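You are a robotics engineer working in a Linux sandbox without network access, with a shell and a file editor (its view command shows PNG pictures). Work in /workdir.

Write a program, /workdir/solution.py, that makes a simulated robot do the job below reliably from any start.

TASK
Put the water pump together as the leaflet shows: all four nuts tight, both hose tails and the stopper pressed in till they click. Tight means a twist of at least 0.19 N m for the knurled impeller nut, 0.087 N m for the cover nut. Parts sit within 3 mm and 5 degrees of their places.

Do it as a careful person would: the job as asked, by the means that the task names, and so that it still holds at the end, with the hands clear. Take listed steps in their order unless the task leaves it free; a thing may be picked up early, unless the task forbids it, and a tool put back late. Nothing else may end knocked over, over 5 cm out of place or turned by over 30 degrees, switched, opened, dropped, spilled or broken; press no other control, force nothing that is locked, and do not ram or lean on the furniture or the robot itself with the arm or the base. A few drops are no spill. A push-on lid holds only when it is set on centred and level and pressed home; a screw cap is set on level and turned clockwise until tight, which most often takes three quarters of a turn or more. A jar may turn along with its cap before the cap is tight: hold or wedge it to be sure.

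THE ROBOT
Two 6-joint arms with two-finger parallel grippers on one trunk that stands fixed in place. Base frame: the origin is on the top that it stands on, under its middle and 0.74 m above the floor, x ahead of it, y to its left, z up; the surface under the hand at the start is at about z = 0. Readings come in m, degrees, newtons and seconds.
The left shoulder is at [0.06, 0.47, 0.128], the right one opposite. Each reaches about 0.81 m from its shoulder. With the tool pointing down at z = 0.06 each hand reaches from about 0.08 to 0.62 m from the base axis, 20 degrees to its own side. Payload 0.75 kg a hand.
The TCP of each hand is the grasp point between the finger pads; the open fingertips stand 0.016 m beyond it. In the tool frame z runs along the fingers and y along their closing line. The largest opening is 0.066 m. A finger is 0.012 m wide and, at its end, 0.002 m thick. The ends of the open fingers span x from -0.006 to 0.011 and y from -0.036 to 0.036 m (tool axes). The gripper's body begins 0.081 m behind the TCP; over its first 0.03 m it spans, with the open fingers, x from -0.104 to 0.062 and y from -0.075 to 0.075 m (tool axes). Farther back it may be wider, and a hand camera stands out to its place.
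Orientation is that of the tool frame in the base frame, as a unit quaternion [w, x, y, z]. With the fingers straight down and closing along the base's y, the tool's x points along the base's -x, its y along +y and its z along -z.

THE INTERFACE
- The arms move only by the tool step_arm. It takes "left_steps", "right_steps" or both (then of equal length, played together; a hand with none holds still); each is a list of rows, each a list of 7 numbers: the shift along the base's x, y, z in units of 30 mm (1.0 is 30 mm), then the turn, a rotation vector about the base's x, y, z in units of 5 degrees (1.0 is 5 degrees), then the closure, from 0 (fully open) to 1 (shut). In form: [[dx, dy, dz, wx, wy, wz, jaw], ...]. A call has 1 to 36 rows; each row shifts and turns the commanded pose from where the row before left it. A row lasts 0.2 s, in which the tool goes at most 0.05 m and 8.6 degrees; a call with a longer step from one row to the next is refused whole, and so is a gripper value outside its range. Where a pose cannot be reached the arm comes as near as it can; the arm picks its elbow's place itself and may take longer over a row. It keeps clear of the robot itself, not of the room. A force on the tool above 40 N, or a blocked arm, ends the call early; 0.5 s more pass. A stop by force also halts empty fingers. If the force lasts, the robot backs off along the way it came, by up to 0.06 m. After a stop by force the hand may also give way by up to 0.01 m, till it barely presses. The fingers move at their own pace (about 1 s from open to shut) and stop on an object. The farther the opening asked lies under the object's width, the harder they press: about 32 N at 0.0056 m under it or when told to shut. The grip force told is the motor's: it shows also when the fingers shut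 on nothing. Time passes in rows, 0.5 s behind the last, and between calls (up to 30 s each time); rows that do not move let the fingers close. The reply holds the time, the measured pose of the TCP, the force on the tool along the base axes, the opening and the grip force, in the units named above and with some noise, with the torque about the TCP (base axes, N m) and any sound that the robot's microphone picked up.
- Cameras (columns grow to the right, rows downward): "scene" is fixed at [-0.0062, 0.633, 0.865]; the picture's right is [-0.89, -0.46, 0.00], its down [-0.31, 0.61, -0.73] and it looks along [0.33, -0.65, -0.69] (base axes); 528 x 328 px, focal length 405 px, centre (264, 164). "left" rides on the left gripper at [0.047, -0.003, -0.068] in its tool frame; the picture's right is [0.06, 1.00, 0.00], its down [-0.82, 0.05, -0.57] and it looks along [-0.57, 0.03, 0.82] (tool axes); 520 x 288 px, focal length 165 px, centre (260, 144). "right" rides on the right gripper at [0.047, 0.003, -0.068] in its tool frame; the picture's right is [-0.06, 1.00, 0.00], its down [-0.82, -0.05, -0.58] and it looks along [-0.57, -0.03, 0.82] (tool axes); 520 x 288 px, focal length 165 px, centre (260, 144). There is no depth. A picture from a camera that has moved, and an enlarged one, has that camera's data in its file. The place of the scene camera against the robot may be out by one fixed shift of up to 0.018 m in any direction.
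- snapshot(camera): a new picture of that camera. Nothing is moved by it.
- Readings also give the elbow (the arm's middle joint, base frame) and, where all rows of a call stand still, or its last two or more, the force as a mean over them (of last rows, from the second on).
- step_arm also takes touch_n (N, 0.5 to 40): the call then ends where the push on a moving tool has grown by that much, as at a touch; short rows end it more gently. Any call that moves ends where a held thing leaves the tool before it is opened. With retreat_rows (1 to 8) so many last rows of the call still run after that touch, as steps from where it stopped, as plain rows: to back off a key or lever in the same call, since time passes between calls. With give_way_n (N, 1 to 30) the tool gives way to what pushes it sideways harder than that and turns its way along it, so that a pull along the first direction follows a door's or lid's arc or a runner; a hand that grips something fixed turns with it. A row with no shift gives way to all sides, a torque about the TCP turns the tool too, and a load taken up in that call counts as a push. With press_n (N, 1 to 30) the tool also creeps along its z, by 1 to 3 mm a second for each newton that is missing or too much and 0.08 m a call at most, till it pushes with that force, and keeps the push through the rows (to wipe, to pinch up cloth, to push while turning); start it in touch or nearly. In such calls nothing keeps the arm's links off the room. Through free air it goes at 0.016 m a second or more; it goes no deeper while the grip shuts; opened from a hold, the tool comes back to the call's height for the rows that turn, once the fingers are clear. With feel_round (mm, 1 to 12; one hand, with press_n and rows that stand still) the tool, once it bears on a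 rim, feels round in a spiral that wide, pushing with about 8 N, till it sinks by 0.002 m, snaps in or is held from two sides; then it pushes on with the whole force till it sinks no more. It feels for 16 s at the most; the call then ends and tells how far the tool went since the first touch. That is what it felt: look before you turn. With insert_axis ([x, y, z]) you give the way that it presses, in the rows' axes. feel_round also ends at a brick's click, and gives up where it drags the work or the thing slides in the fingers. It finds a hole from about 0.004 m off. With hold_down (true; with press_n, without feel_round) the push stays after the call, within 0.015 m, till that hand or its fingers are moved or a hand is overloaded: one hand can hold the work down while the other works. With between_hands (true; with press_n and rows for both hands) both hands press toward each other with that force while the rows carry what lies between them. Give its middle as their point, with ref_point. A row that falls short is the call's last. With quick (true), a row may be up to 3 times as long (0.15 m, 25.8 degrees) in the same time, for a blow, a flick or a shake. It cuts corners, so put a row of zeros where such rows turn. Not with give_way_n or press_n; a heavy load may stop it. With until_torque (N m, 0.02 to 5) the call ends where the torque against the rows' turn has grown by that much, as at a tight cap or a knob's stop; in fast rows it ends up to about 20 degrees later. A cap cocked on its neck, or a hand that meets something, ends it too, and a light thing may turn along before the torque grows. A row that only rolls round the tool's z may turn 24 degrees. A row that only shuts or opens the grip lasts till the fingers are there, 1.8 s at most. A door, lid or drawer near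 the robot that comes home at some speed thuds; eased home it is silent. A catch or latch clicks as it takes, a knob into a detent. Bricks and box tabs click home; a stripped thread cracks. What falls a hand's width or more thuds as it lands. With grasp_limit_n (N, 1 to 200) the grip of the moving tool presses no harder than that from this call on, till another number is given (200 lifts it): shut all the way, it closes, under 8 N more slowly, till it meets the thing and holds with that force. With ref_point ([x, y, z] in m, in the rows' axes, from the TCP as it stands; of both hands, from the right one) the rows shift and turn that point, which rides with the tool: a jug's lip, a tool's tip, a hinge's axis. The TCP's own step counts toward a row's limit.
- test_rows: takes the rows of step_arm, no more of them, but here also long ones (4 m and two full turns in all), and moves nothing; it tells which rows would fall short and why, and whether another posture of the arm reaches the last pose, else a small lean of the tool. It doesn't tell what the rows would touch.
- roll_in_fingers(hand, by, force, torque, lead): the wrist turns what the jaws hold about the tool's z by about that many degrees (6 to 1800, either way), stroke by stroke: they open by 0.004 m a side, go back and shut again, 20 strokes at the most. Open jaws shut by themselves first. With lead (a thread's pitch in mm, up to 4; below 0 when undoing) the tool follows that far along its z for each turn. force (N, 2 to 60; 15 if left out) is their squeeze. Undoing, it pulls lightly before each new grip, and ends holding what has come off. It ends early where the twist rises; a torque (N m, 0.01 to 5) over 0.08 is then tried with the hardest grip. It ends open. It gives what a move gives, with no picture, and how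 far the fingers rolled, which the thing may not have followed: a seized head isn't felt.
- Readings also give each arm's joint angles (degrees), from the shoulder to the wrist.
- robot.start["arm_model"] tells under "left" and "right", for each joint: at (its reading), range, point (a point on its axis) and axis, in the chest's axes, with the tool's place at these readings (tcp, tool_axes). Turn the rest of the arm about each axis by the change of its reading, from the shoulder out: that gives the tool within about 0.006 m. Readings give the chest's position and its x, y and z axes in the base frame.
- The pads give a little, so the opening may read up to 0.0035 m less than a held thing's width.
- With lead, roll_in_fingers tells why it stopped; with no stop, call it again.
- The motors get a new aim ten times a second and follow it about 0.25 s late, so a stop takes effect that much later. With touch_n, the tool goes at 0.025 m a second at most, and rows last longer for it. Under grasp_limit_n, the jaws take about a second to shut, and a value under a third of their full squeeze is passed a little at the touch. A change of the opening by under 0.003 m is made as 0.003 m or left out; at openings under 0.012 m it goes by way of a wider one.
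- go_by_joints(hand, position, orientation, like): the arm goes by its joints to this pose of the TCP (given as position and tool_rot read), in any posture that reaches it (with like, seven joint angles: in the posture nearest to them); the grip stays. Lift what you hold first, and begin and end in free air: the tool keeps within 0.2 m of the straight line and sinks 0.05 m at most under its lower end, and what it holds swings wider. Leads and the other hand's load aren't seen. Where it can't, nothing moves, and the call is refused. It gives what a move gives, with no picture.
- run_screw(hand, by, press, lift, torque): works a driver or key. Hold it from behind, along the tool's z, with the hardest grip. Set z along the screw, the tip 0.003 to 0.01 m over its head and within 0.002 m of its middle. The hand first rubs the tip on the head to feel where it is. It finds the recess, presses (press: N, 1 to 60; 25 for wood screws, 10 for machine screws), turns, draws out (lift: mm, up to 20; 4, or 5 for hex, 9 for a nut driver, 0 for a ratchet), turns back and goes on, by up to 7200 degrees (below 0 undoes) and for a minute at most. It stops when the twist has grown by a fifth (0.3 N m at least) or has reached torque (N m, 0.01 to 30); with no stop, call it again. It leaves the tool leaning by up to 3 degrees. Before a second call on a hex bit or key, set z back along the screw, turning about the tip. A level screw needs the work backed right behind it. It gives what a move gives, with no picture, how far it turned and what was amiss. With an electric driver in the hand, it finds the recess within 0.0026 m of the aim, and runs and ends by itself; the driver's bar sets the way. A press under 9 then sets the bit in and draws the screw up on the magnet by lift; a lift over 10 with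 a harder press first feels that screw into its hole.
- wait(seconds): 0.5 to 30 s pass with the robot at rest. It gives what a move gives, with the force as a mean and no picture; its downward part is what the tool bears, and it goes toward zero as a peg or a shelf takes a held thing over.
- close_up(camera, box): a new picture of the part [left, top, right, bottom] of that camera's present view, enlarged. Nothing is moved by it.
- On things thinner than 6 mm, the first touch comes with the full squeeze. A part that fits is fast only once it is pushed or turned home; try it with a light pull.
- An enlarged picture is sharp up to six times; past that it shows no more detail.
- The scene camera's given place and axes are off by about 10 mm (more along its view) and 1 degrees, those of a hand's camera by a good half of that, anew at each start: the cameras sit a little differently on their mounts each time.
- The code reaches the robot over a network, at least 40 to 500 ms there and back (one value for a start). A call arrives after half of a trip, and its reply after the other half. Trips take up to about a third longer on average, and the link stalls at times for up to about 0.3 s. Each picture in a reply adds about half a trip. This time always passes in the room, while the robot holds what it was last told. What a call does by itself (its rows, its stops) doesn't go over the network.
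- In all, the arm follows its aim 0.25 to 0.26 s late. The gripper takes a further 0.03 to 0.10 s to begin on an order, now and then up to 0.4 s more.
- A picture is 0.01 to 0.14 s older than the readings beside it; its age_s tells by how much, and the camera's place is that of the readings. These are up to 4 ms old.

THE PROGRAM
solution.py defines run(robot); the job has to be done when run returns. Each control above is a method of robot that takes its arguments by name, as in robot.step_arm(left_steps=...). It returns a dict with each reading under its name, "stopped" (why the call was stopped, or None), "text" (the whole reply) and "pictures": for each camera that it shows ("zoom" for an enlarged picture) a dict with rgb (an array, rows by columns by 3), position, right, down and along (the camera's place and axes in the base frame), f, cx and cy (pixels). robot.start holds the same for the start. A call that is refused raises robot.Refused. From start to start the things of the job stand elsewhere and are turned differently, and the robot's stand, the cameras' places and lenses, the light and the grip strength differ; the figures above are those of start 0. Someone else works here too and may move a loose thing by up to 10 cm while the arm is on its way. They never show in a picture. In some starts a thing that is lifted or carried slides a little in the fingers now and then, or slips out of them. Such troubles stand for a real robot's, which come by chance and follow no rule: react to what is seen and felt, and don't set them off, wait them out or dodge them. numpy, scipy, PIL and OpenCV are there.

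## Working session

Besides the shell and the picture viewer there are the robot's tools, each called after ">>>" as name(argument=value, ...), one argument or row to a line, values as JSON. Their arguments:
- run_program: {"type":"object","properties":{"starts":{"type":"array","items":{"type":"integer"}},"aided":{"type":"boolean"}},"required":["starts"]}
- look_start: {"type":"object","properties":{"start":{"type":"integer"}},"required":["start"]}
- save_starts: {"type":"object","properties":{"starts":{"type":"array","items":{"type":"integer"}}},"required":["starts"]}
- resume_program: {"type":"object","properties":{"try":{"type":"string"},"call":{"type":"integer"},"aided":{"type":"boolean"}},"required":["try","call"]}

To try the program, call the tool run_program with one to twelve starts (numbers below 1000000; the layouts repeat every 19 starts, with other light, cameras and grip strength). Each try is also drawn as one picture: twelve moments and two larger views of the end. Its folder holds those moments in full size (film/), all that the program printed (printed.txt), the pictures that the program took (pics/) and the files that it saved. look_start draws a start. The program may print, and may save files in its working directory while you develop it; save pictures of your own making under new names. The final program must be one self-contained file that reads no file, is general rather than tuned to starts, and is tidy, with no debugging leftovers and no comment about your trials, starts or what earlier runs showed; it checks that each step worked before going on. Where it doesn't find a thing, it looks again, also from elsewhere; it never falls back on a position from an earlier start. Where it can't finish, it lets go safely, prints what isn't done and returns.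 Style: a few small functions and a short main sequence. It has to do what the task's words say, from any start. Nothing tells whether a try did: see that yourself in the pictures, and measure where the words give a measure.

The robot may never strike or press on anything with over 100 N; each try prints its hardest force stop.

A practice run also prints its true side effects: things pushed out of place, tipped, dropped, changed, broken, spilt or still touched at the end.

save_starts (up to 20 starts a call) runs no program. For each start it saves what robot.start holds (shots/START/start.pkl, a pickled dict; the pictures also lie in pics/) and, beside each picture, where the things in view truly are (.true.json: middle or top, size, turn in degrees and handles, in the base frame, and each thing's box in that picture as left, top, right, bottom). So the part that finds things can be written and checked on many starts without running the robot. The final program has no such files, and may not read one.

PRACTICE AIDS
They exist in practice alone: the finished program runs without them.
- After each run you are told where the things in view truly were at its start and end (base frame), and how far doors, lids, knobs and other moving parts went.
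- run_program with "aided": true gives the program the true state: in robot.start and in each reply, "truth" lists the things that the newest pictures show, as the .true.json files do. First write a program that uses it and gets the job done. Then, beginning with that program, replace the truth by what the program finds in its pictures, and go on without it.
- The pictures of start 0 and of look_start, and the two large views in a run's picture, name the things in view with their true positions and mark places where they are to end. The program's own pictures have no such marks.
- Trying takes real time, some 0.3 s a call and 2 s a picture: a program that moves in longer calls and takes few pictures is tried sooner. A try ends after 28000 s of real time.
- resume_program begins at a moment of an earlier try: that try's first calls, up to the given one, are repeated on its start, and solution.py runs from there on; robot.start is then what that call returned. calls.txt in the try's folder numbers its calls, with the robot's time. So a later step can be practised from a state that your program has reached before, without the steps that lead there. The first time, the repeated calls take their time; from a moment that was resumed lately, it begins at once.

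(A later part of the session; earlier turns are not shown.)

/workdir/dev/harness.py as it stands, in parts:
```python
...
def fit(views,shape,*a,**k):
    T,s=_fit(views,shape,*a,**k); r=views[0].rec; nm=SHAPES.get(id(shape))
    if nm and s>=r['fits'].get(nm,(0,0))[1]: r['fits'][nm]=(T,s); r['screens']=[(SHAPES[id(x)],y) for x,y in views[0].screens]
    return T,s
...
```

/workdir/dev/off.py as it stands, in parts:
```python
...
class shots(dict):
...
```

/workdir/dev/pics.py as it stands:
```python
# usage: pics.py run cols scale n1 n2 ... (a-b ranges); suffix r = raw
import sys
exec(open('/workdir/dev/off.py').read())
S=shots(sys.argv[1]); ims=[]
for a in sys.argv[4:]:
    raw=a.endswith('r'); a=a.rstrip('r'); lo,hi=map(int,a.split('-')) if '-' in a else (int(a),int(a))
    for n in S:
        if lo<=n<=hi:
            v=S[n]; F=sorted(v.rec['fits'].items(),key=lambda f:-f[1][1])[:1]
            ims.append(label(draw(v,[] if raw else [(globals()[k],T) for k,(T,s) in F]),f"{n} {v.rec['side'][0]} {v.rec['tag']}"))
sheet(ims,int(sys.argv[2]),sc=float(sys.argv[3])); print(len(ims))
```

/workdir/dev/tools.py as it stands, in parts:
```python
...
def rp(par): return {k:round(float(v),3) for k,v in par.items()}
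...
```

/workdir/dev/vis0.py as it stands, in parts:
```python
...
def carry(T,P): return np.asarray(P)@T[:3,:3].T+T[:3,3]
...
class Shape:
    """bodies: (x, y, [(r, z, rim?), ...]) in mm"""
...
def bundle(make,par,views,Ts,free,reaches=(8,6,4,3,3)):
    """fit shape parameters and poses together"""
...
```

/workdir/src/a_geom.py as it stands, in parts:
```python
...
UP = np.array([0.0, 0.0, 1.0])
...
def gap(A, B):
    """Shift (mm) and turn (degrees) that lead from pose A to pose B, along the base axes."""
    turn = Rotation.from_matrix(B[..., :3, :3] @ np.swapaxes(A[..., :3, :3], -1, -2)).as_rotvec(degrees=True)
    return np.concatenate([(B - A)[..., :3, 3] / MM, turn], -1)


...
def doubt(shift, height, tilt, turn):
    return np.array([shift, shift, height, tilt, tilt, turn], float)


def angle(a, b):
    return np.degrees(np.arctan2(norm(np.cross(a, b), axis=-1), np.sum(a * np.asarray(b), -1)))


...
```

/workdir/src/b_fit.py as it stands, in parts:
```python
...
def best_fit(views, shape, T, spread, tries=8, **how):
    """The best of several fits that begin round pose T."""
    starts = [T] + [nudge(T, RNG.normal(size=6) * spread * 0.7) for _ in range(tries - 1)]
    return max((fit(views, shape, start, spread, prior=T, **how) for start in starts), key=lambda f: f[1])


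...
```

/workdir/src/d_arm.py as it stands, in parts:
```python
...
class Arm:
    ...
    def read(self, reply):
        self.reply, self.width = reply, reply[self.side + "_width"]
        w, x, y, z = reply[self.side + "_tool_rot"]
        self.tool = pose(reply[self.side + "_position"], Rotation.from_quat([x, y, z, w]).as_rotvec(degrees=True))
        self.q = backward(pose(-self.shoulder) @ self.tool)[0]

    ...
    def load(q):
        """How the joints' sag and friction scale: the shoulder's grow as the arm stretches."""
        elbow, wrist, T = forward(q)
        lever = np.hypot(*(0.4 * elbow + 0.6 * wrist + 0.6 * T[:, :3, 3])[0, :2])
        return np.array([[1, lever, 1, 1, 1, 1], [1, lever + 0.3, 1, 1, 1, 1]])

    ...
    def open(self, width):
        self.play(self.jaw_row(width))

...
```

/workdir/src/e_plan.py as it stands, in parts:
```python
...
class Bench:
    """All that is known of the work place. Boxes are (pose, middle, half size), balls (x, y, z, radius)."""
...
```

View /tmp/v.png

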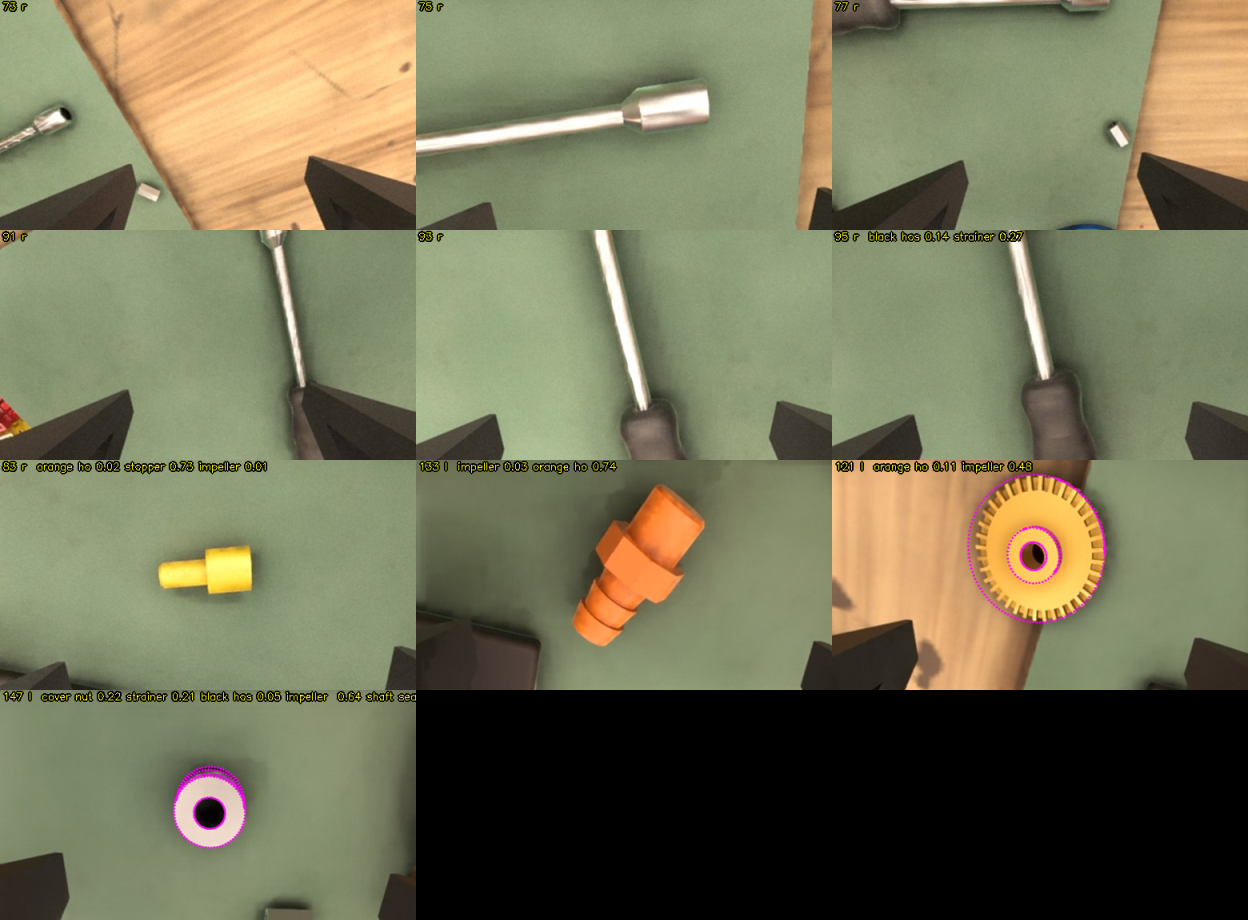

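```bash
cd /workdir && W=120 dev/tr 6 369 411 | grep -E "sight|height"; W=120 dev/tr 4 751 786 | grep -E "sight|height"; cat dev/tools.py | head -50; OMP_NUM_THREADS=1 python3 dev/pics.py 6 3 1.0 372-411r
```

```text
 369 height_over_seat r shaft seal 0.72 [0.5 0.4 -0.2 -0.4 -1.1] true[-2 1 0] tilt 0/1
 374 sight l impeller 24 0.42 [1.3 -0.2 -3.1 1.9 -6.2] true[-2 1 1] tilt 19/14
 375 sight l impeller 72 0.55 [1.7 0 -3.8 3.5 -9.3] true[-2 1 2] tilt 19/17
 377 sight l impeller 24 0.44 [0.2 0.2 0.3 0.4 0] true[-2 1 2] tilt 19/17
 378 sight l impeller 72 0.49 [0.3 0.1 0.4 0.1 0] true[-2 1 2] tilt 19/17
 384 sight l impeller 24 0.40 [0.3 -0.3 0.5 -0.4 -0.2] true[-2 1 2] tilt 19/18
 385 sight l impeller 72 0.48 [0.2 -0.3 0.4 -0.3 -0.6] true[-2 1 2] tilt 19/18
 388 sight l impeller 24 0.44 [0.1 -0.1 0.1 -0.4 0.1] true[-2 1 1] tilt 1/0
 389 sight l impeller 72 0.48 [0.1 -0.2 0 -0.7 0] true[-2 1 1] tilt 1/0
 390 sight l motor 24 0.82 [0.5 -0.5 -0.1 0.2 0.2] 
 401 sight l impeller 24 0.42 [0 0 0 0.2 -0.2] true[-2 1 1] tilt 3/1
 402 sight l impeller 72 0.45 [0 0 0 0.2 -0.3] true[-2 1 1] tilt 3/1
 410 sight r motor 24 0.81 [-0.5 0.5 -0.3 -0.2 -0.1] 
 411 height_over_seat r impeller 0.50 [0 0.8 -1.6 0.4 -0.2] true[-2 0 2] tilt 0/0
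 751 height_over_seat l shaft seal 0.77 [0 -0.8 -0.5 -0.5 0.7] true[-6 -3 1] tilt 0/0
 754 sight l impeller 24 0.46 [-0.1 0.5 0.8 0.3 -0.8] true[-4 -3 1] tilt 21/20
 756 sight l impeller 24 0.44 [0.4 -0.3 0.5 -0.1 -0.4] true[-4 -2 1] tilt 21/21
 757 sight l impeller 72 0.49 [0.3 -0.3 0.2 -0.1 -0.1] true[-4 -2 1] tilt 21/20
 762 sight l impeller 24 0.42 [0.1 -1 0.5 0.2 -0.6] true[-4 -2 1] tilt 22/22
 763 sight l impeller 72 0.47 [0 -1 0.3 0.3 -0.6] true[-4 -3 0] tilt 23/22
 766 sight l impeller 24 0.44 [-0.1 1.5 1.4 -0.4 -0.7] true[-6 -4 1] tilt 2/1
 767 sight l impeller 72 0.46 [-0.2 1 1.2 -1.5 0.5] true[-6 -3 1] tilt 2/1
 768 sight l motor 24 0.96 [-0.1 0 -0.3 0 0] 
 778 sight l impeller 24 0.42 [0 0 0 0.3 0.5] true[-6 -3 0] tilt 2/2
 779 sight l impeller 72 0.43 [-0.1 0 0 0.3 0.7] true[-6 -3 0] tilt 2/2
 785 sight l motor 24 0.93 [-0.2 -0.2 0.1 0.1 0] 
 786 height_over_seat l impeller 0.49 [0.5 -0.6 -0.7 -0.4 -0.3] true[-6 -3 1] tilt 0/0
import pickle, inspect, time, glob, json, os, sys
np.set_printoptions(precision=2,suppress=True,linewidth=170)
def campose(p):
    T=pose(p['position']); T[:3,:3]=Rotation.from_matrix(np.c_[p['right'],p['down'],p['along']]).as_matrix(); return T
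def load(run): return {d['name']:d for d in pickle.load(open(f'/workdir/runs/{run}/log.pkl','rb'))}
def pic(d): return list(d['pictures'].values())[0]
def draw(v,items,sc=1,col=(255,0,255)):
    im=cv2.resize(v.rgb,None,fx=sc,fy=sc,interpolation=cv2.INTER_CUBIC)
    for sh,T in items:
        for u in (v.pixels(carry(T,v.match(sh,T,3)[0]))+.5)*sc-.5:
            cv2.circle(im,tuple(np.round(u*4).astype(int).tolist()),3,col,-1,cv2.LINE_AA,2)
    return im
def sheet(ims,cols,path='/tmp/v.png',sc=1):
    ims=[cv2.resize(i,None,fx=sc,fy=sc,interpolation=cv2.INTER_AREA) for i in ims]
    h=max(i.shape[0] for i in ims); w=max(i.shape[1] for i in ims); W=np.zeros((h*((len(ims)+cols-1)//cols),w*cols,3),np.uint8)
    for k,i in enumerate(ims): W[k//cols*h:k//cols*h+i.shape[0],k%cols*w:k%cols*w+i.shape[1]]=i
    cv2.imwrite(path,W[...,::-1])
def label(im,t):
    im=im.copy(); cv2.putText(im,t,(3,12),cv2.FONT_HERSHEY_SIMPLEX,0.42,(0,0,0),3); cv2.putText(im,t,(3,12),cv2.FONT_HERSHEY_SIMPLEX,0.42,(255,255,0),1); return im
def rp(par): return {k:round(float(v),3) for k,v in par.items()}
def bundle(par,groups,free,reaches=(8,6,4,3,3),sig=3.0):
    """groups: [views, makers(par)->Shape per view, T, spread]; fits shape parameters and group poses"""
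    par=dict(par); pri=[g[2] for g in groups]
    for reach in reaches:
        obs=[]
        for g in groups:
            o=[]
            for v,mk in zip(g[0],g[1]):
                sh=mk(par); T=g[2]; pl,px,ac,w=v.match(sh,T,reach); eye=carry(inv(T),v.T[:3,3]); allp=sh.edges(eye)[0]
                if not len(pl): continue
                idx=np.array([np.argmin(((allp-p)**2).sum(1)) for p in pl])
                K=[]
                for k in free:
                    e=mk({**par,k:par[k]+1e-3}).edges(eye)[0]
                    if len(e)!=len(allp): e=2*allp-mk({**par,k:par[k]-1e-3}).edges(eye)[0]
                    K.append(((v.pixels(carry(T,e[idx]))-v.pixels(carry(T,pl)))*ac).sum(1)/1e-3)
                J=np.stack([((v.pixels(carry(nudge(T,s*1e-2),pl))-v.pixels(carry(T,pl)))*ac).sum(1)/1e-2 for s in np.eye(6)],1)
                r=((px-v.pixels(carry(T,pl)))*ac).sum(1); o.append((np.array(K).T.reshape(len(r),-1),J,r,w/(1+(3*r/reach)**2)))
            obs.append([np.concatenate(z) for z in zip(*o)])
        n=len(free); N=n+6*len(groups); H=np.zeros((N,N)); b=np.zeros(N); H[:n,:n]=np.eye(n)/sig**2
        for i,(K,J,r,w) in enumerate(obs):
            ix=np.r_[np.arange(n),n+6*i+np.arange(6)]; A=np.c_[K,J]; H[np.ix_(ix,ix)]+=A.T@(A*w[:,None]); b[ix]+=A.T@(w*r)
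            S=np.asarray(groups[i][3],float)**-2; H[ix[n:],ix[n:]]+=S; b[ix[n:]]+=S*gap(groups[i][2],pri[i])
        x=np.linalg.solve(H,b)
        for k,dx in zip(free,x): par[k]+=dx
        for i,g in enumerate(groups): g[2]=nudge(g[2],x[n+6*i:n+6*i+6])
    return par,[float(np.sqrt((o[3]*o[2]**2).sum()/o[3].sum())) for o in obs]
def toolpose(r,h):
    T=pose(r[h+'_position']); T[:3,:3]=Rotation.from_quat(r[h+'_tool_rot'],scalar_first=True).as_matrix(); return T
13
```

View /tmp/v.png

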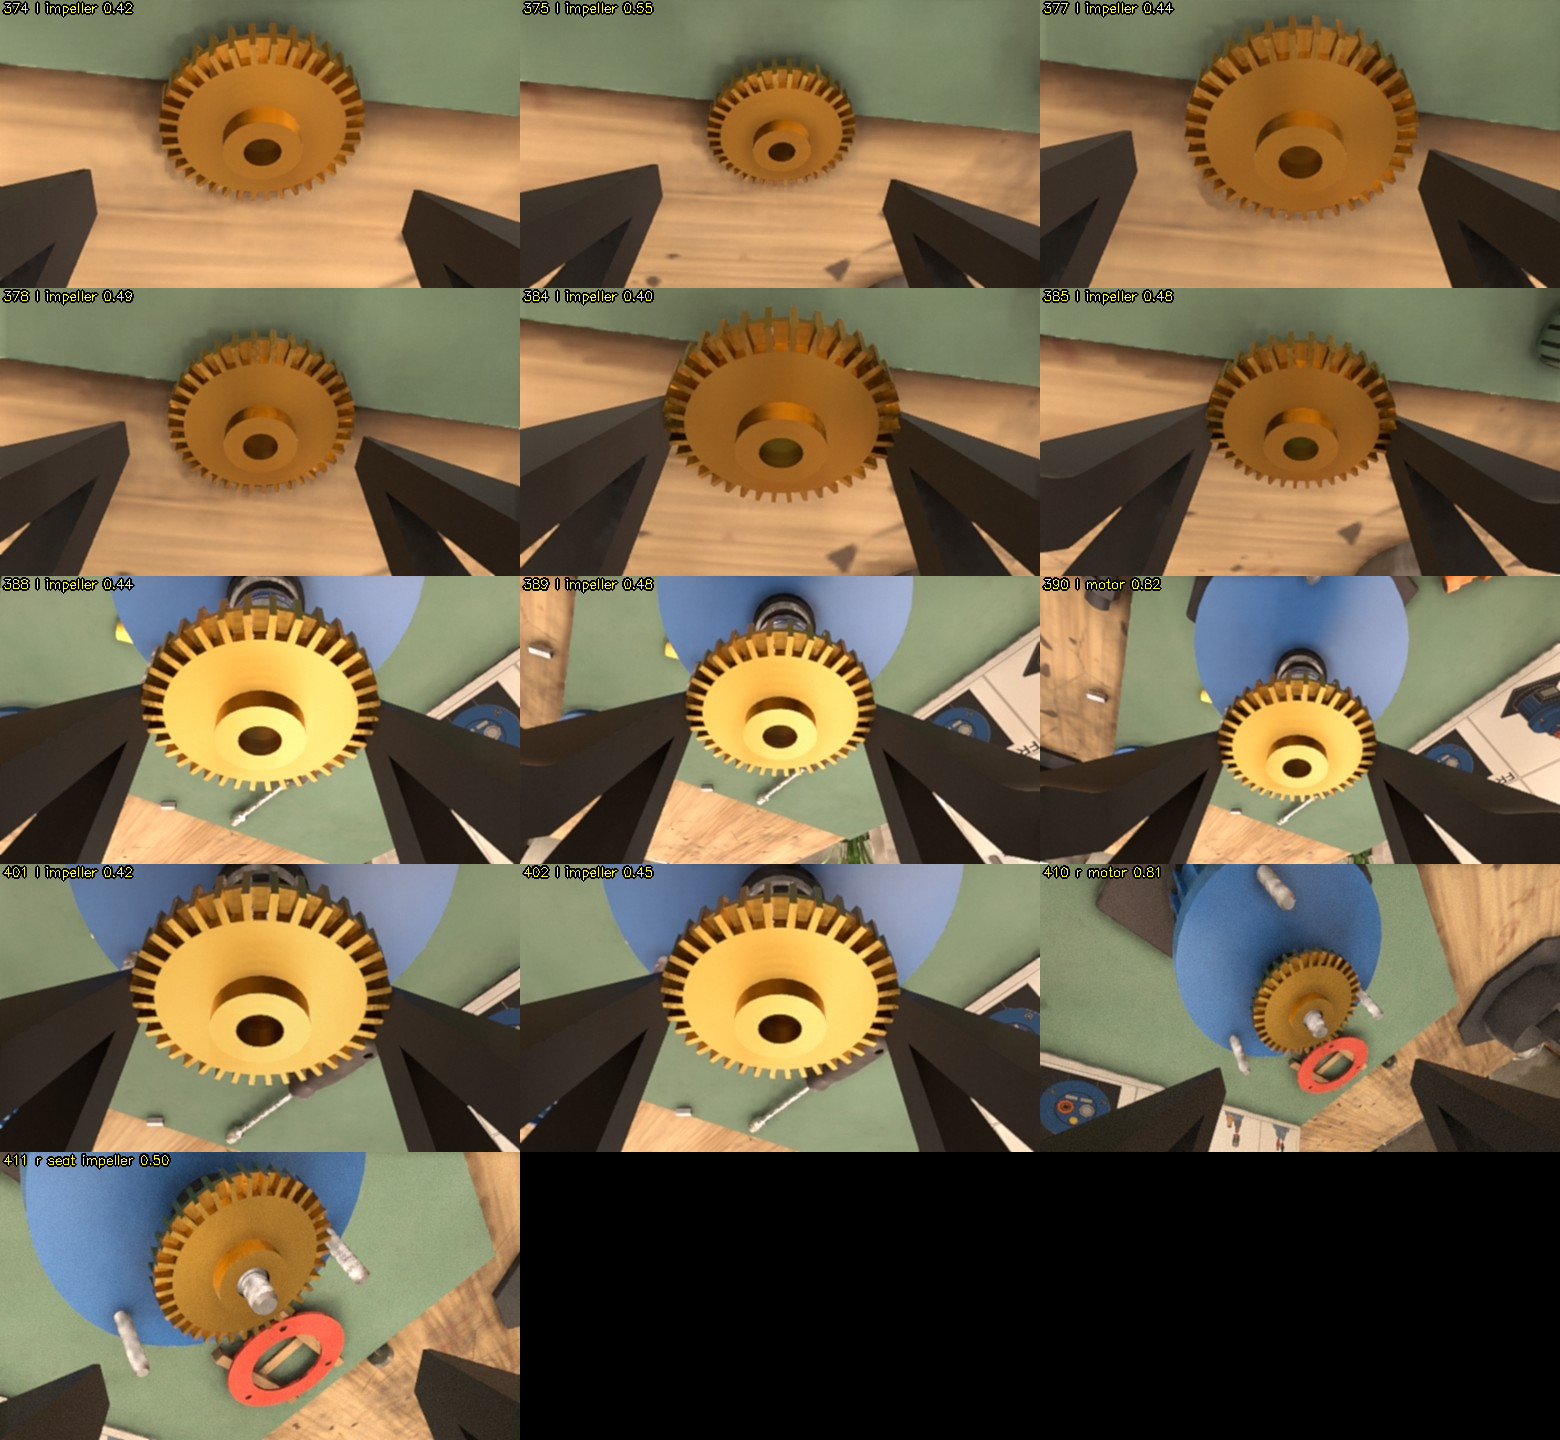

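```bash
cd /workdir && cat > /tmp/t.py <<'E'
exec(open('/workdir/dev/off.py').read())
V=[]
for r,lo,hi in(('6',372,411),('4',752,786)):
    S=shots(r)
    V+=[S[n] for n in S if lo<=n<=hi and 'IMPELLER' in S.get(n)['fits']]
def mk(p): return Shape((0,0,0,f"{p['b']} 0 brass ~, 28.5 0 brass ~, 28.5 8.5 brass {p.get('t','~')}, {p['r']} 8.5 brass, {p['h']} 8.5 brass, {p['h']} {p['z']} brass, {p['b']} {p['z']} any, {p['b']} 0 ~"))
par=dict(b=5.3,r=24.3,h=10.5,z=14)
for r in(23,23.5,24,24.5,25):
    par['r']=r; print(r,np.mean([fit([v],mk(par),v.rec['fits']['IMPELLER'][0],doubt(1,1,2,2),reaches=(6,4,3))[1] for v in V]))
par['r']=24
G=[[[v],[mk],v.rec['fits']['IMPELLER'][0],doubt(1,1,3,2)] for v in V]
p,rms=bundle(par,G,['b','r','h','z']); print(rp(p),np.round(rms,1))
for t in ('~',''):
    sh=mk({**p,'t':t})
    R=[best_fit([v],sh,v.rec['fits']['IMPELLER'][0],doubt(3,2,5,3),tries=12) for v in V]
    print(np.array([r[1] for r in R]))
for v,r in zip(V,R):
    t=[t for t in v.rec['truth'] if t['name']=='brass impeller'][0]
    print(v.rec['n'],gap(v.rec['fits']['IMPELLER'][0],r[0])[:5],np.round((t['centre']-carry(r[0],[0,0,.007]))*1e3,1),t['tilt'],round(angle(r[0][:3,2],UP)))
E
OMP_NUM_THREADS=1 python3 /tmp/t.py
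```

```text
23 0.5452899917245043
23.5 0.612096508431743
24 0.5594878339101428
24.5 0.45236242884181754
25 0.42939109957403543
{'b': 5.133, 'r': 23.656, 'h': 10.986, 'z': 13.935} [0.5 0.4 0.5 0.5 0.4 0.5 0.4 0.4 0.4 0.4 0.6 0.5 0.4 0.4 0.4 0.4 0.4 0.4 0.4 0.4 0.4]
[0.71 0.82 0.69 0.77 0.73 0.76 0.79 0.85 0.78 0.78 0.62 0.77 0.72 0.76 0.74 0.77 0.79 0.79 0.79 0.79 0.82]
[0.64 0.69 0.59 0.65 0.64 0.66 0.7  0.75 0.68 0.69 0.57 0.67 0.64 0.67 0.66 0.68 0.7  0.7  0.69 0.68 0.72]
374 [ 0.92  0.49  0.66  2.45 -3.98] [-2.   1.   0.7] 19 19
375 [ 0.48  0.26  1.44  0.57 -0.66] [-2.   1.   0.7] 19 18
377 [ 0.17  0.15  0.74  0.24 -0.83] [-1.9  0.9  1.1] 19 19
378 [ 0.14  0.12  0.79  0.28 -0.87] [-1.9  1.   1. ] 19 19
384 [ 0.04  0.04  0.47  0.48 -0.84] [-1.9  0.9  1.2] 19 19
385 [ 0.13  0.03  0.55  0.23 -0.51] [-1.9  0.8  1.1] 19 19
388 [-0.22  0.29  0.52  0.76  0.5 ] [-1.9  0.8  0.3] 1 1
389 [-0.31  0.47  0.66  0.96  0.65] [-1.9  0.8  0.2] 1 1
401 [-0.2   0.28  0.54  0.65  0.7 ] [-1.7  1.1  1. ] 3 3
402 [-0.26  0.28  0.59  0.67  0.79] [-1.7  1.1  0.9] 3 3
411 [ 0.14  0.17  0.1   0.24 -0.38] [-2.   0.1  1.9] 0 1
754 [ 0.25  0.02  0.57  0.02 -0.39] [-3.8 -2.7  0.6] 21 21
756 [ 0.06  0.03  0.16  0.07 -0.1 ] [-4.  -2.4  0.5] 21 21
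757 [ 0.18  0.01  0.48  0.16 -0.43] [-4.1 -2.4  0.4] 21 21
762 [ 0.03 -0.    0.08 -0.04  0.18] [-4.5 -2.4  0.6] 22 22
763 [ 0.1  -0.02  0.22 -0.03  0.11] [-4.1 -2.8 -0.1] 23 23
766 [ 0.02 -0.09  0.18  0.27  0.53] [-6.4 -3.7  1.2] 2 2
767 [ 0.01  0.5   0.39  1.47 -0.66] [-6.3 -3.8  0.2] 2 2
778 [ 0.04 -0.04  0.19 -0.03 -0.01] [-5.9 -3.1  0.1] 2 2
779 [ 0.06 -0.03  0.21 -0.03 -0.19] [-5.9 -3.3  0.1] 2 2
786 [ 0.09 -0.08  0.03  0.07  0.07] [-5.8 -3.   1. ] 0 0
```

```bash
cd /workdir && cat dev/evalfind.py dev/repfind.py; cat dev/plantest.py; W=150 dev/tr 0 300 3000 | grep -E "TEXT|STOP" | head -20
```

```text
exec(open('dev/off.py').read())
exec(open('dev/dbg.py').read().split('class Counted')[0])
class R: start=START0
TN={'ceramic ring':'ceramic seal ring','shaft seal':'sprung shaft seal','impeller':'brass impeller','impeller nut':'knurled impeller nut','gasket':'pump gasket','cover':'pump cover','cover nut 1':'cover nut','black hose tail':'black hose tail','orange hose tail':'orange hose tail','stopper':'priming stopper','strainer':'inlet strainer'}
def job(r):
    d,V=survey_data(r); b=Bench(R); b.motor.T=d['motor']; b.site=pose(d['motor'][:3,3]*[1,1,0])@spin(bearing(d['motor'][:2,0])); out=[]; tiles=[]
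    b.leaflet=(b.site,(0.318,0.13,0.15),(0.1,0.215,0.15))
    for vi,v in enumerate(V):
        if v.kind=='tile':
            t0=time.time(); free=open_ground(b,v); note_board(b,v,free); B=[x for x in blobs(v,free) if angle(v.T[:3,3]-x[1],UP)<55 and suspects(b,v,x)]
            tiles.append((vi,[(x[0],x[1]) for x in B],time.time()-t0))
        if v.kind!='near' or v.of['name']=='nut driver': continue
        c=np.array(v.of['centre']); rad=max(v.of['size'])/2
        if angle(v.T[:3,3]-c,UP)>45 or not v.shows(c+ray(np.arange(0,360,45))*rad).all(): continue
        t0=time.time(); B=[x for x in blobs(v,open_ground(b,v)) if norm((x[1]-c)[:2])<rad+0.008]; v.screens=b.solids()
        if not B: out.append(dict(r=r,vi=vi,of=v.of,res=None)); continue
        res={t.name:recognise(v,t,B[0]) for t in suspects(b,v,B[0]) if t.name in TN}
        out.append(dict(r=r,vi=vi,of=v.of,res=res,area=B[0][0],dt=time.time()-t0))
    truth={(t['name'],tuple(t['centre'])):t for v in V if v.truth for t in v.truth if t['name'] in TN.values() or t['name']=='nut driver'}
    allb=[(vi,*x) for vi,B,_ in tiles for x in B]; miss=[k for k,t in truth.items() if not any(norm((x[2]-k[1])[:2])<max(t['size'])/2+.01 for x in allb)]
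    false=[x for x in allb if not any(norm((x[2]-k[1])[:2])<max(t['size'])/2+.03 for k,t in truth.items())]
    print(r,'board',np.array([np.array(b.board[1])-b.board[2],np.array(b.board[1])+b.board[2]])[:,:2].ravel()*1e3,'blobs',len(allb),'false',len(false),'missed',miss,'t',round(np.mean([t[2] for t in tiles]),2),flush=True)
    return out
if __name__=='__main__':
    cv2.setNumThreads(1)
    from multiprocessing import Pool
    O=sum(Pool(2).map(job,RUNS,1),[]); pickle.dump(O,open('/tmp/O.pkl','wb'))
__name__='x'; exec(open('dev/evalfind.py').read())
import collections
O=pickle.load(open('/tmp/O.pkl','rb')); K={t.name:t for t in Bench(R).things}; back={v:k for k,v in TN.items()}
by=collections.defaultdict(list); bad=[]
for o in O:
    n=back[o['of']['name']]
    if not o['res'] or n not in o['res']: print('none',o['r'],o['vi'],n); bad.append((o,None)); continue
    s,T=o['res'][n]; other=max([(x[0],k) for k,x in o['res'].items() if k!=n],default=(0,''))
    e=(carry(T,K[n].shape.middle)-o['of']['centre'])*1e3; tilt=angle(T[:3,2],UP); dt=tilt-o['of']['tilt']
    if K[n].two_ended: dt=min(tilt,180-tilt)-o['of']['tilt']
    by[n].append([s,other[0],e[2],abs(dt),o['dt']])
    if s<other[0]*1.2 or norm(e[:2])>11 or abs(e[2])>4 or abs(dt)>10 or s<.42: print(o['r'],o['vi'],n,round(s,2),'vs',round(other[0],2),other[1],e.round(0),round(dt)); bad.append((o,n))
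print('score other ez dtilt time')
for n,L in by.items(): print(f'{n:12s}',len(L),np.median(L,0).round(2).tolist(),'min',np.min(L,0).round(2)[0])
ims=[]
for o,n in bad[:15]:
    v=survey_data(o['r'])[1][o['vi']]; ims.append(label(draw(v,[(K[n].shape,o['res'][n][1])] if n else [])[:,110:410],f"{o['r'][-2:]} {o['vi']} {n}"))
if ims: sheet(ims,5,sc=0.9)
exec(open('dev/off.py').read())
exec(open('dev/dbg.py').read().split('class Counted')[0])
class R: start=START0
TN={'ceramic ring':'ceramic seal ring','shaft seal':'sprung shaft seal','impeller':'brass impeller','impeller nut':'knurled impeller nut','gasket':'pump gasket','cover':'pump cover','cover nut':'cover nut','black hose tail':'black hose tail','orange hose tail':'orange hose tail','stopper':'priming stopper','strainer':'inlet strainer'}
TR=pickle.load(open('dev/truths.pkl','rb'))
def setup(k):
    b=Bench(R); truth=list(TR[k]); m=[t for t in truth if t['name']=='pump motor'][0]['centre']
    b.motor.T=pose([m[0],m[1],FLANGE_TOP]); b.site=pose([m[0],m[1],0]); b.board=(b.site,(0.145,0,0),(0.275,0.35,BOARD_TOP)); b.leaflet=(b.site@pose([.218,.13,BOARD_TOP],[0,24,0]),(0.1,0,0.15),(0.1,0.22,0.16))
    g=np.array(list(product(np.arange(-.128,.2,.004),np.arange(-.348,.35,.004),[1.]))); b.ground=g
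    B=[(0.07+x,0.245+y,0.018,0.006) for x in(-.03,.03) for y in np.arange(-.06,.061,.006)]+[(0.17,y,0.027,0.016) for y in np.arange(-.175,-.09,.01)]+[(0.17,y,0.02,0.008) for y in np.arange(-.31,-.18,.008)]
    b.balls=np.array(B)+[m[0],m[1],0,0]
    for th in b.things:
        c=[t for t in truth if t['name']==TN[th.name.rstrip('123 ')]]
        if not c: continue
        t=c[0]; truth.remove(t)
        Rr=spin(t['yaw']+90)@pose(turn=[0,t['tilt'],0]); th.T=pose(t['centre'])@Rr@pose(-th.shape.middle)
        if 5<t['tilt']<80:
            c=np.array(t['centre'])-[m[0],m[1],0]; out=np.array([-1,0,0.]) if abs(c[0]+.13)<abs(abs(c[1])-.35) else np.array([0,np.sign(c[1]),0.])
            if t['tilt']<60: th.T=pose(t['centre'])@pose(turn=np.cross(UP,out)*t['tilt'])@spin(t['yaw']+90)@pose(-th.shape.middle)
    return b
def job(k):
    b=setup(k); s='%2d '%k
    for th in b.things:
        t0=time.time()
        if th.T is not None:
          try:
            for leg in range(4):
                a,ap,g,op,spot=plan(b,th,0); s+=f"{'E'*int(abs(g[2,1])>.7)}{'n'*int(op-th.span(g)<.01)}{'s'*int(not np.allclose(ap,g))}{a.side[0]}{angle((th.T@g)[:3,2],-UP):.0f}/{angle(((th.place if spot is None else spot)@g)[:3,2],-UP):.0f}"
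                if spot is None: break
                th.T=spot; s+='>'
          except Failed as e: s+='FAIL'
        if time.time()-t0>8: s+=f'({time.time()-t0:.0f}s)'
        s+=' | '; th.T=th.place; th.mounted=True
    print(s,flush=True)
if __name__=='__main__':
    cv2.setNumThreads(1)
    from multiprocessing import Pool
    Pool(2).map(job,[int(a) for a in sys.argv[1:]] or range(19),1)
1750 TEXT right hand out of reach, approached as far as the arm can: row 34 (row 34: the arm would meet the robot's body; short by 0.009 m and 5.0 deg
1773 TEXT right hand out of reach, approached as far as the arm can: row 12 (row 12: the arm would meet the robot's body; short by 0.021 m and 7.0 deg
1807 TEXT right hand out of reach, approached as far as the arm can: row 28 (row 28: the arm would meet the robot's body; short by 0.005 m and 7.0 deg
1830 TEXT right hand out of reach, approached as far as the arm can: row 18 (row 18: the arm is stretched; short by 0.022 m and 1.0 degrees) / right j
2035 TEXT right hand out of reach, approached as far as the arm can: row 16 (row 16: joint 6 at its end (1 is at the shoulder); short by 0.014 m and 6
2037 TEXT right hand out of reach, approached as far as the arm can: row 2 (row 2: joint 6 at its end (1 is at the shoulder); short by 0.008 m and 4.0
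2039 TEXT right hand out of reach, approached as far as the arm can: row 1 (row 1: joint 6 at its end (1 is at the shoulder); short by 0.017 m and 5.0
2041 TEXT right hand out of reach, approached as far as the arm can: row 7 (row 7: joint 1 at its end (1 is at the shoulder); short by 0.029 m and 2.0
2045 TEXT right hand out of reach, approached as far as the arm can: row 6 (row 6: joint 5 at its end (1 is at the shoulder); short by 0.02 m and 2.0 
2059 TEXT right hand out of reach, approached as far as the arm can: row 23 (row 23: joint 6 at its end (1 is at the shoulder); short by 0.009 m and 2
2061 TEXT right hand out of reach, approached as far as the arm can: row 5 (row 5: joint 6 at its end (1 is at the shoulder); short by 0.003 m and 3.0
2063 TEXT right hand out of reach, approached as far as the arm can: row 2 (row 2: joint 6 at its end (1 is at the shoulder); short by 0.012 m and 5.0
2064 TEXT right hand out of reach, approached as far as the arm can: row 1 (row 1: joint 6 at its end (1 is at the shoulder); short by 0.013 m and 2.0
2066 TEXT right hand out of reach, approached as far as the arm can: row 1 (row 1: joint 6 at its end (1 is at the shoulder); short by 0.011 m and 2.0
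2068 TEXT right hand out of reach, approached as far as the arm can: row 1 (row 1: joint 6 at its end (1 is at the shoulder); short by 0.019 m and 2.0
2074 STOP step_arm stopped in row 22 (right hand): the force on the tool passed its limit at 49 N (the readings are from after the stop); the commande
2074 TEXT right joints allow a turn about the tool's z of: [270.0, -70.0] / stops so far: 1, the hardest at 49 N / stopped in row 22 (right hand): the
2075 TEXT right joints allow a turn about the tool's z of: [230.0, -110.0] / stops so far: 1, the hardest at 49 N ["right joints allow a turn about th
2078 TEXT right joints allow a turn about the tool's z of: [210.0, -130.0] / stops so far: 1, the hardest at 49 N ["right joints allow a turn about th
2079 STOP go_by_joints stopped (right hand): the force on the tool passed its limit at 89 N (the readings are from after the stop); the commanded pose
```

```bash
cd /workdir && grep -E "^(1750|1830|2035|2074|2079) (TEXT|STOP)" runs/043_start0/trace.txt | cut -c1-520; python3 - <<'E'
exec(open('/workdir/dev/off.py').read())
L=pickle.load(open('runs/043_start0/log.pkl','rb')); b=Bench(R)
for c in L:
    if c[0] in(1746,1748,1750,1752,1771,1773,1775,1805,1807,1828,1830,1832,2031,2033,2035,2037):
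        a=b.arms[c[2]=='right']; a.read({a.side+'_position':c[3],a.side+'_tool_rot':c[4],a.side+'_width':0}); print(c[0],c[2],np.array(c[3]),a.q)
E
```

```text
1746 right [ 0.17 -0.35  0.14] [ 46.56 -25.44 127.49  -0.26  77.75 -32.67]
1748 right [ 0.51 -0.28  0.15] [22.97 38.43 54.15 -0.63 86.72 32.41]
1750 right [ 0.16 -0.54  0.11] [-71.77  -5.25 131.78  20.47  93.3  113.71]
1752 right [ 0.24 -0.47  0.19] [ -7.25 -34.33 123.99   7.16  75.96  57.31]
1771 right [ 0.21 -0.44  0.17] [ 19.57 -27.13 123.43  -6.24  85.44 -65.38]
1773 right [ 0.01 -0.37  0.12] [ 152.49   -8.93  131.8   -19.7    94.08 -117.5 ]
1775 right [ 0.29 -0.12  0.27] [ 63.7    6.89  79.46 -16.33  70.6  -69.81]
1805 right [ 0.2  -0.2   0.13] [ 74.07   7.05 103.95 -17.17  74.34  33.44]
1807 right [ 0.17 -0.51  0.11] [  19.54  -14.22  134.35  -20.65   91.33 -117.4 ]
1830 right [ 0.51 -0.17  0.13] [ 31.62  67.96   5.73   6.3  114.77  22.89]
1832 right [ 0.53 -0.19  0.15] [ 31.6   44.67  45.58  -2.22  79.58 -35.09]
2031 right [ 0.53 -0.35  0.11] [ 19.49  45.08  52.4  -11.17  92.53 -33.36]
2033 right [ 0.39 -0.29  0.15] [ 33.49  17.24  87.63  -8.5   76.76 -62.82]
2035 right [ 0.15 -0.4   0.18] [  25.2   -38.64  125.64    7.8    91.92 -174.45]
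2037 right [ 0.15 -0.39  0.19] [  24.08  -40.03  125.7     9.61   90.21 -175.43]
```

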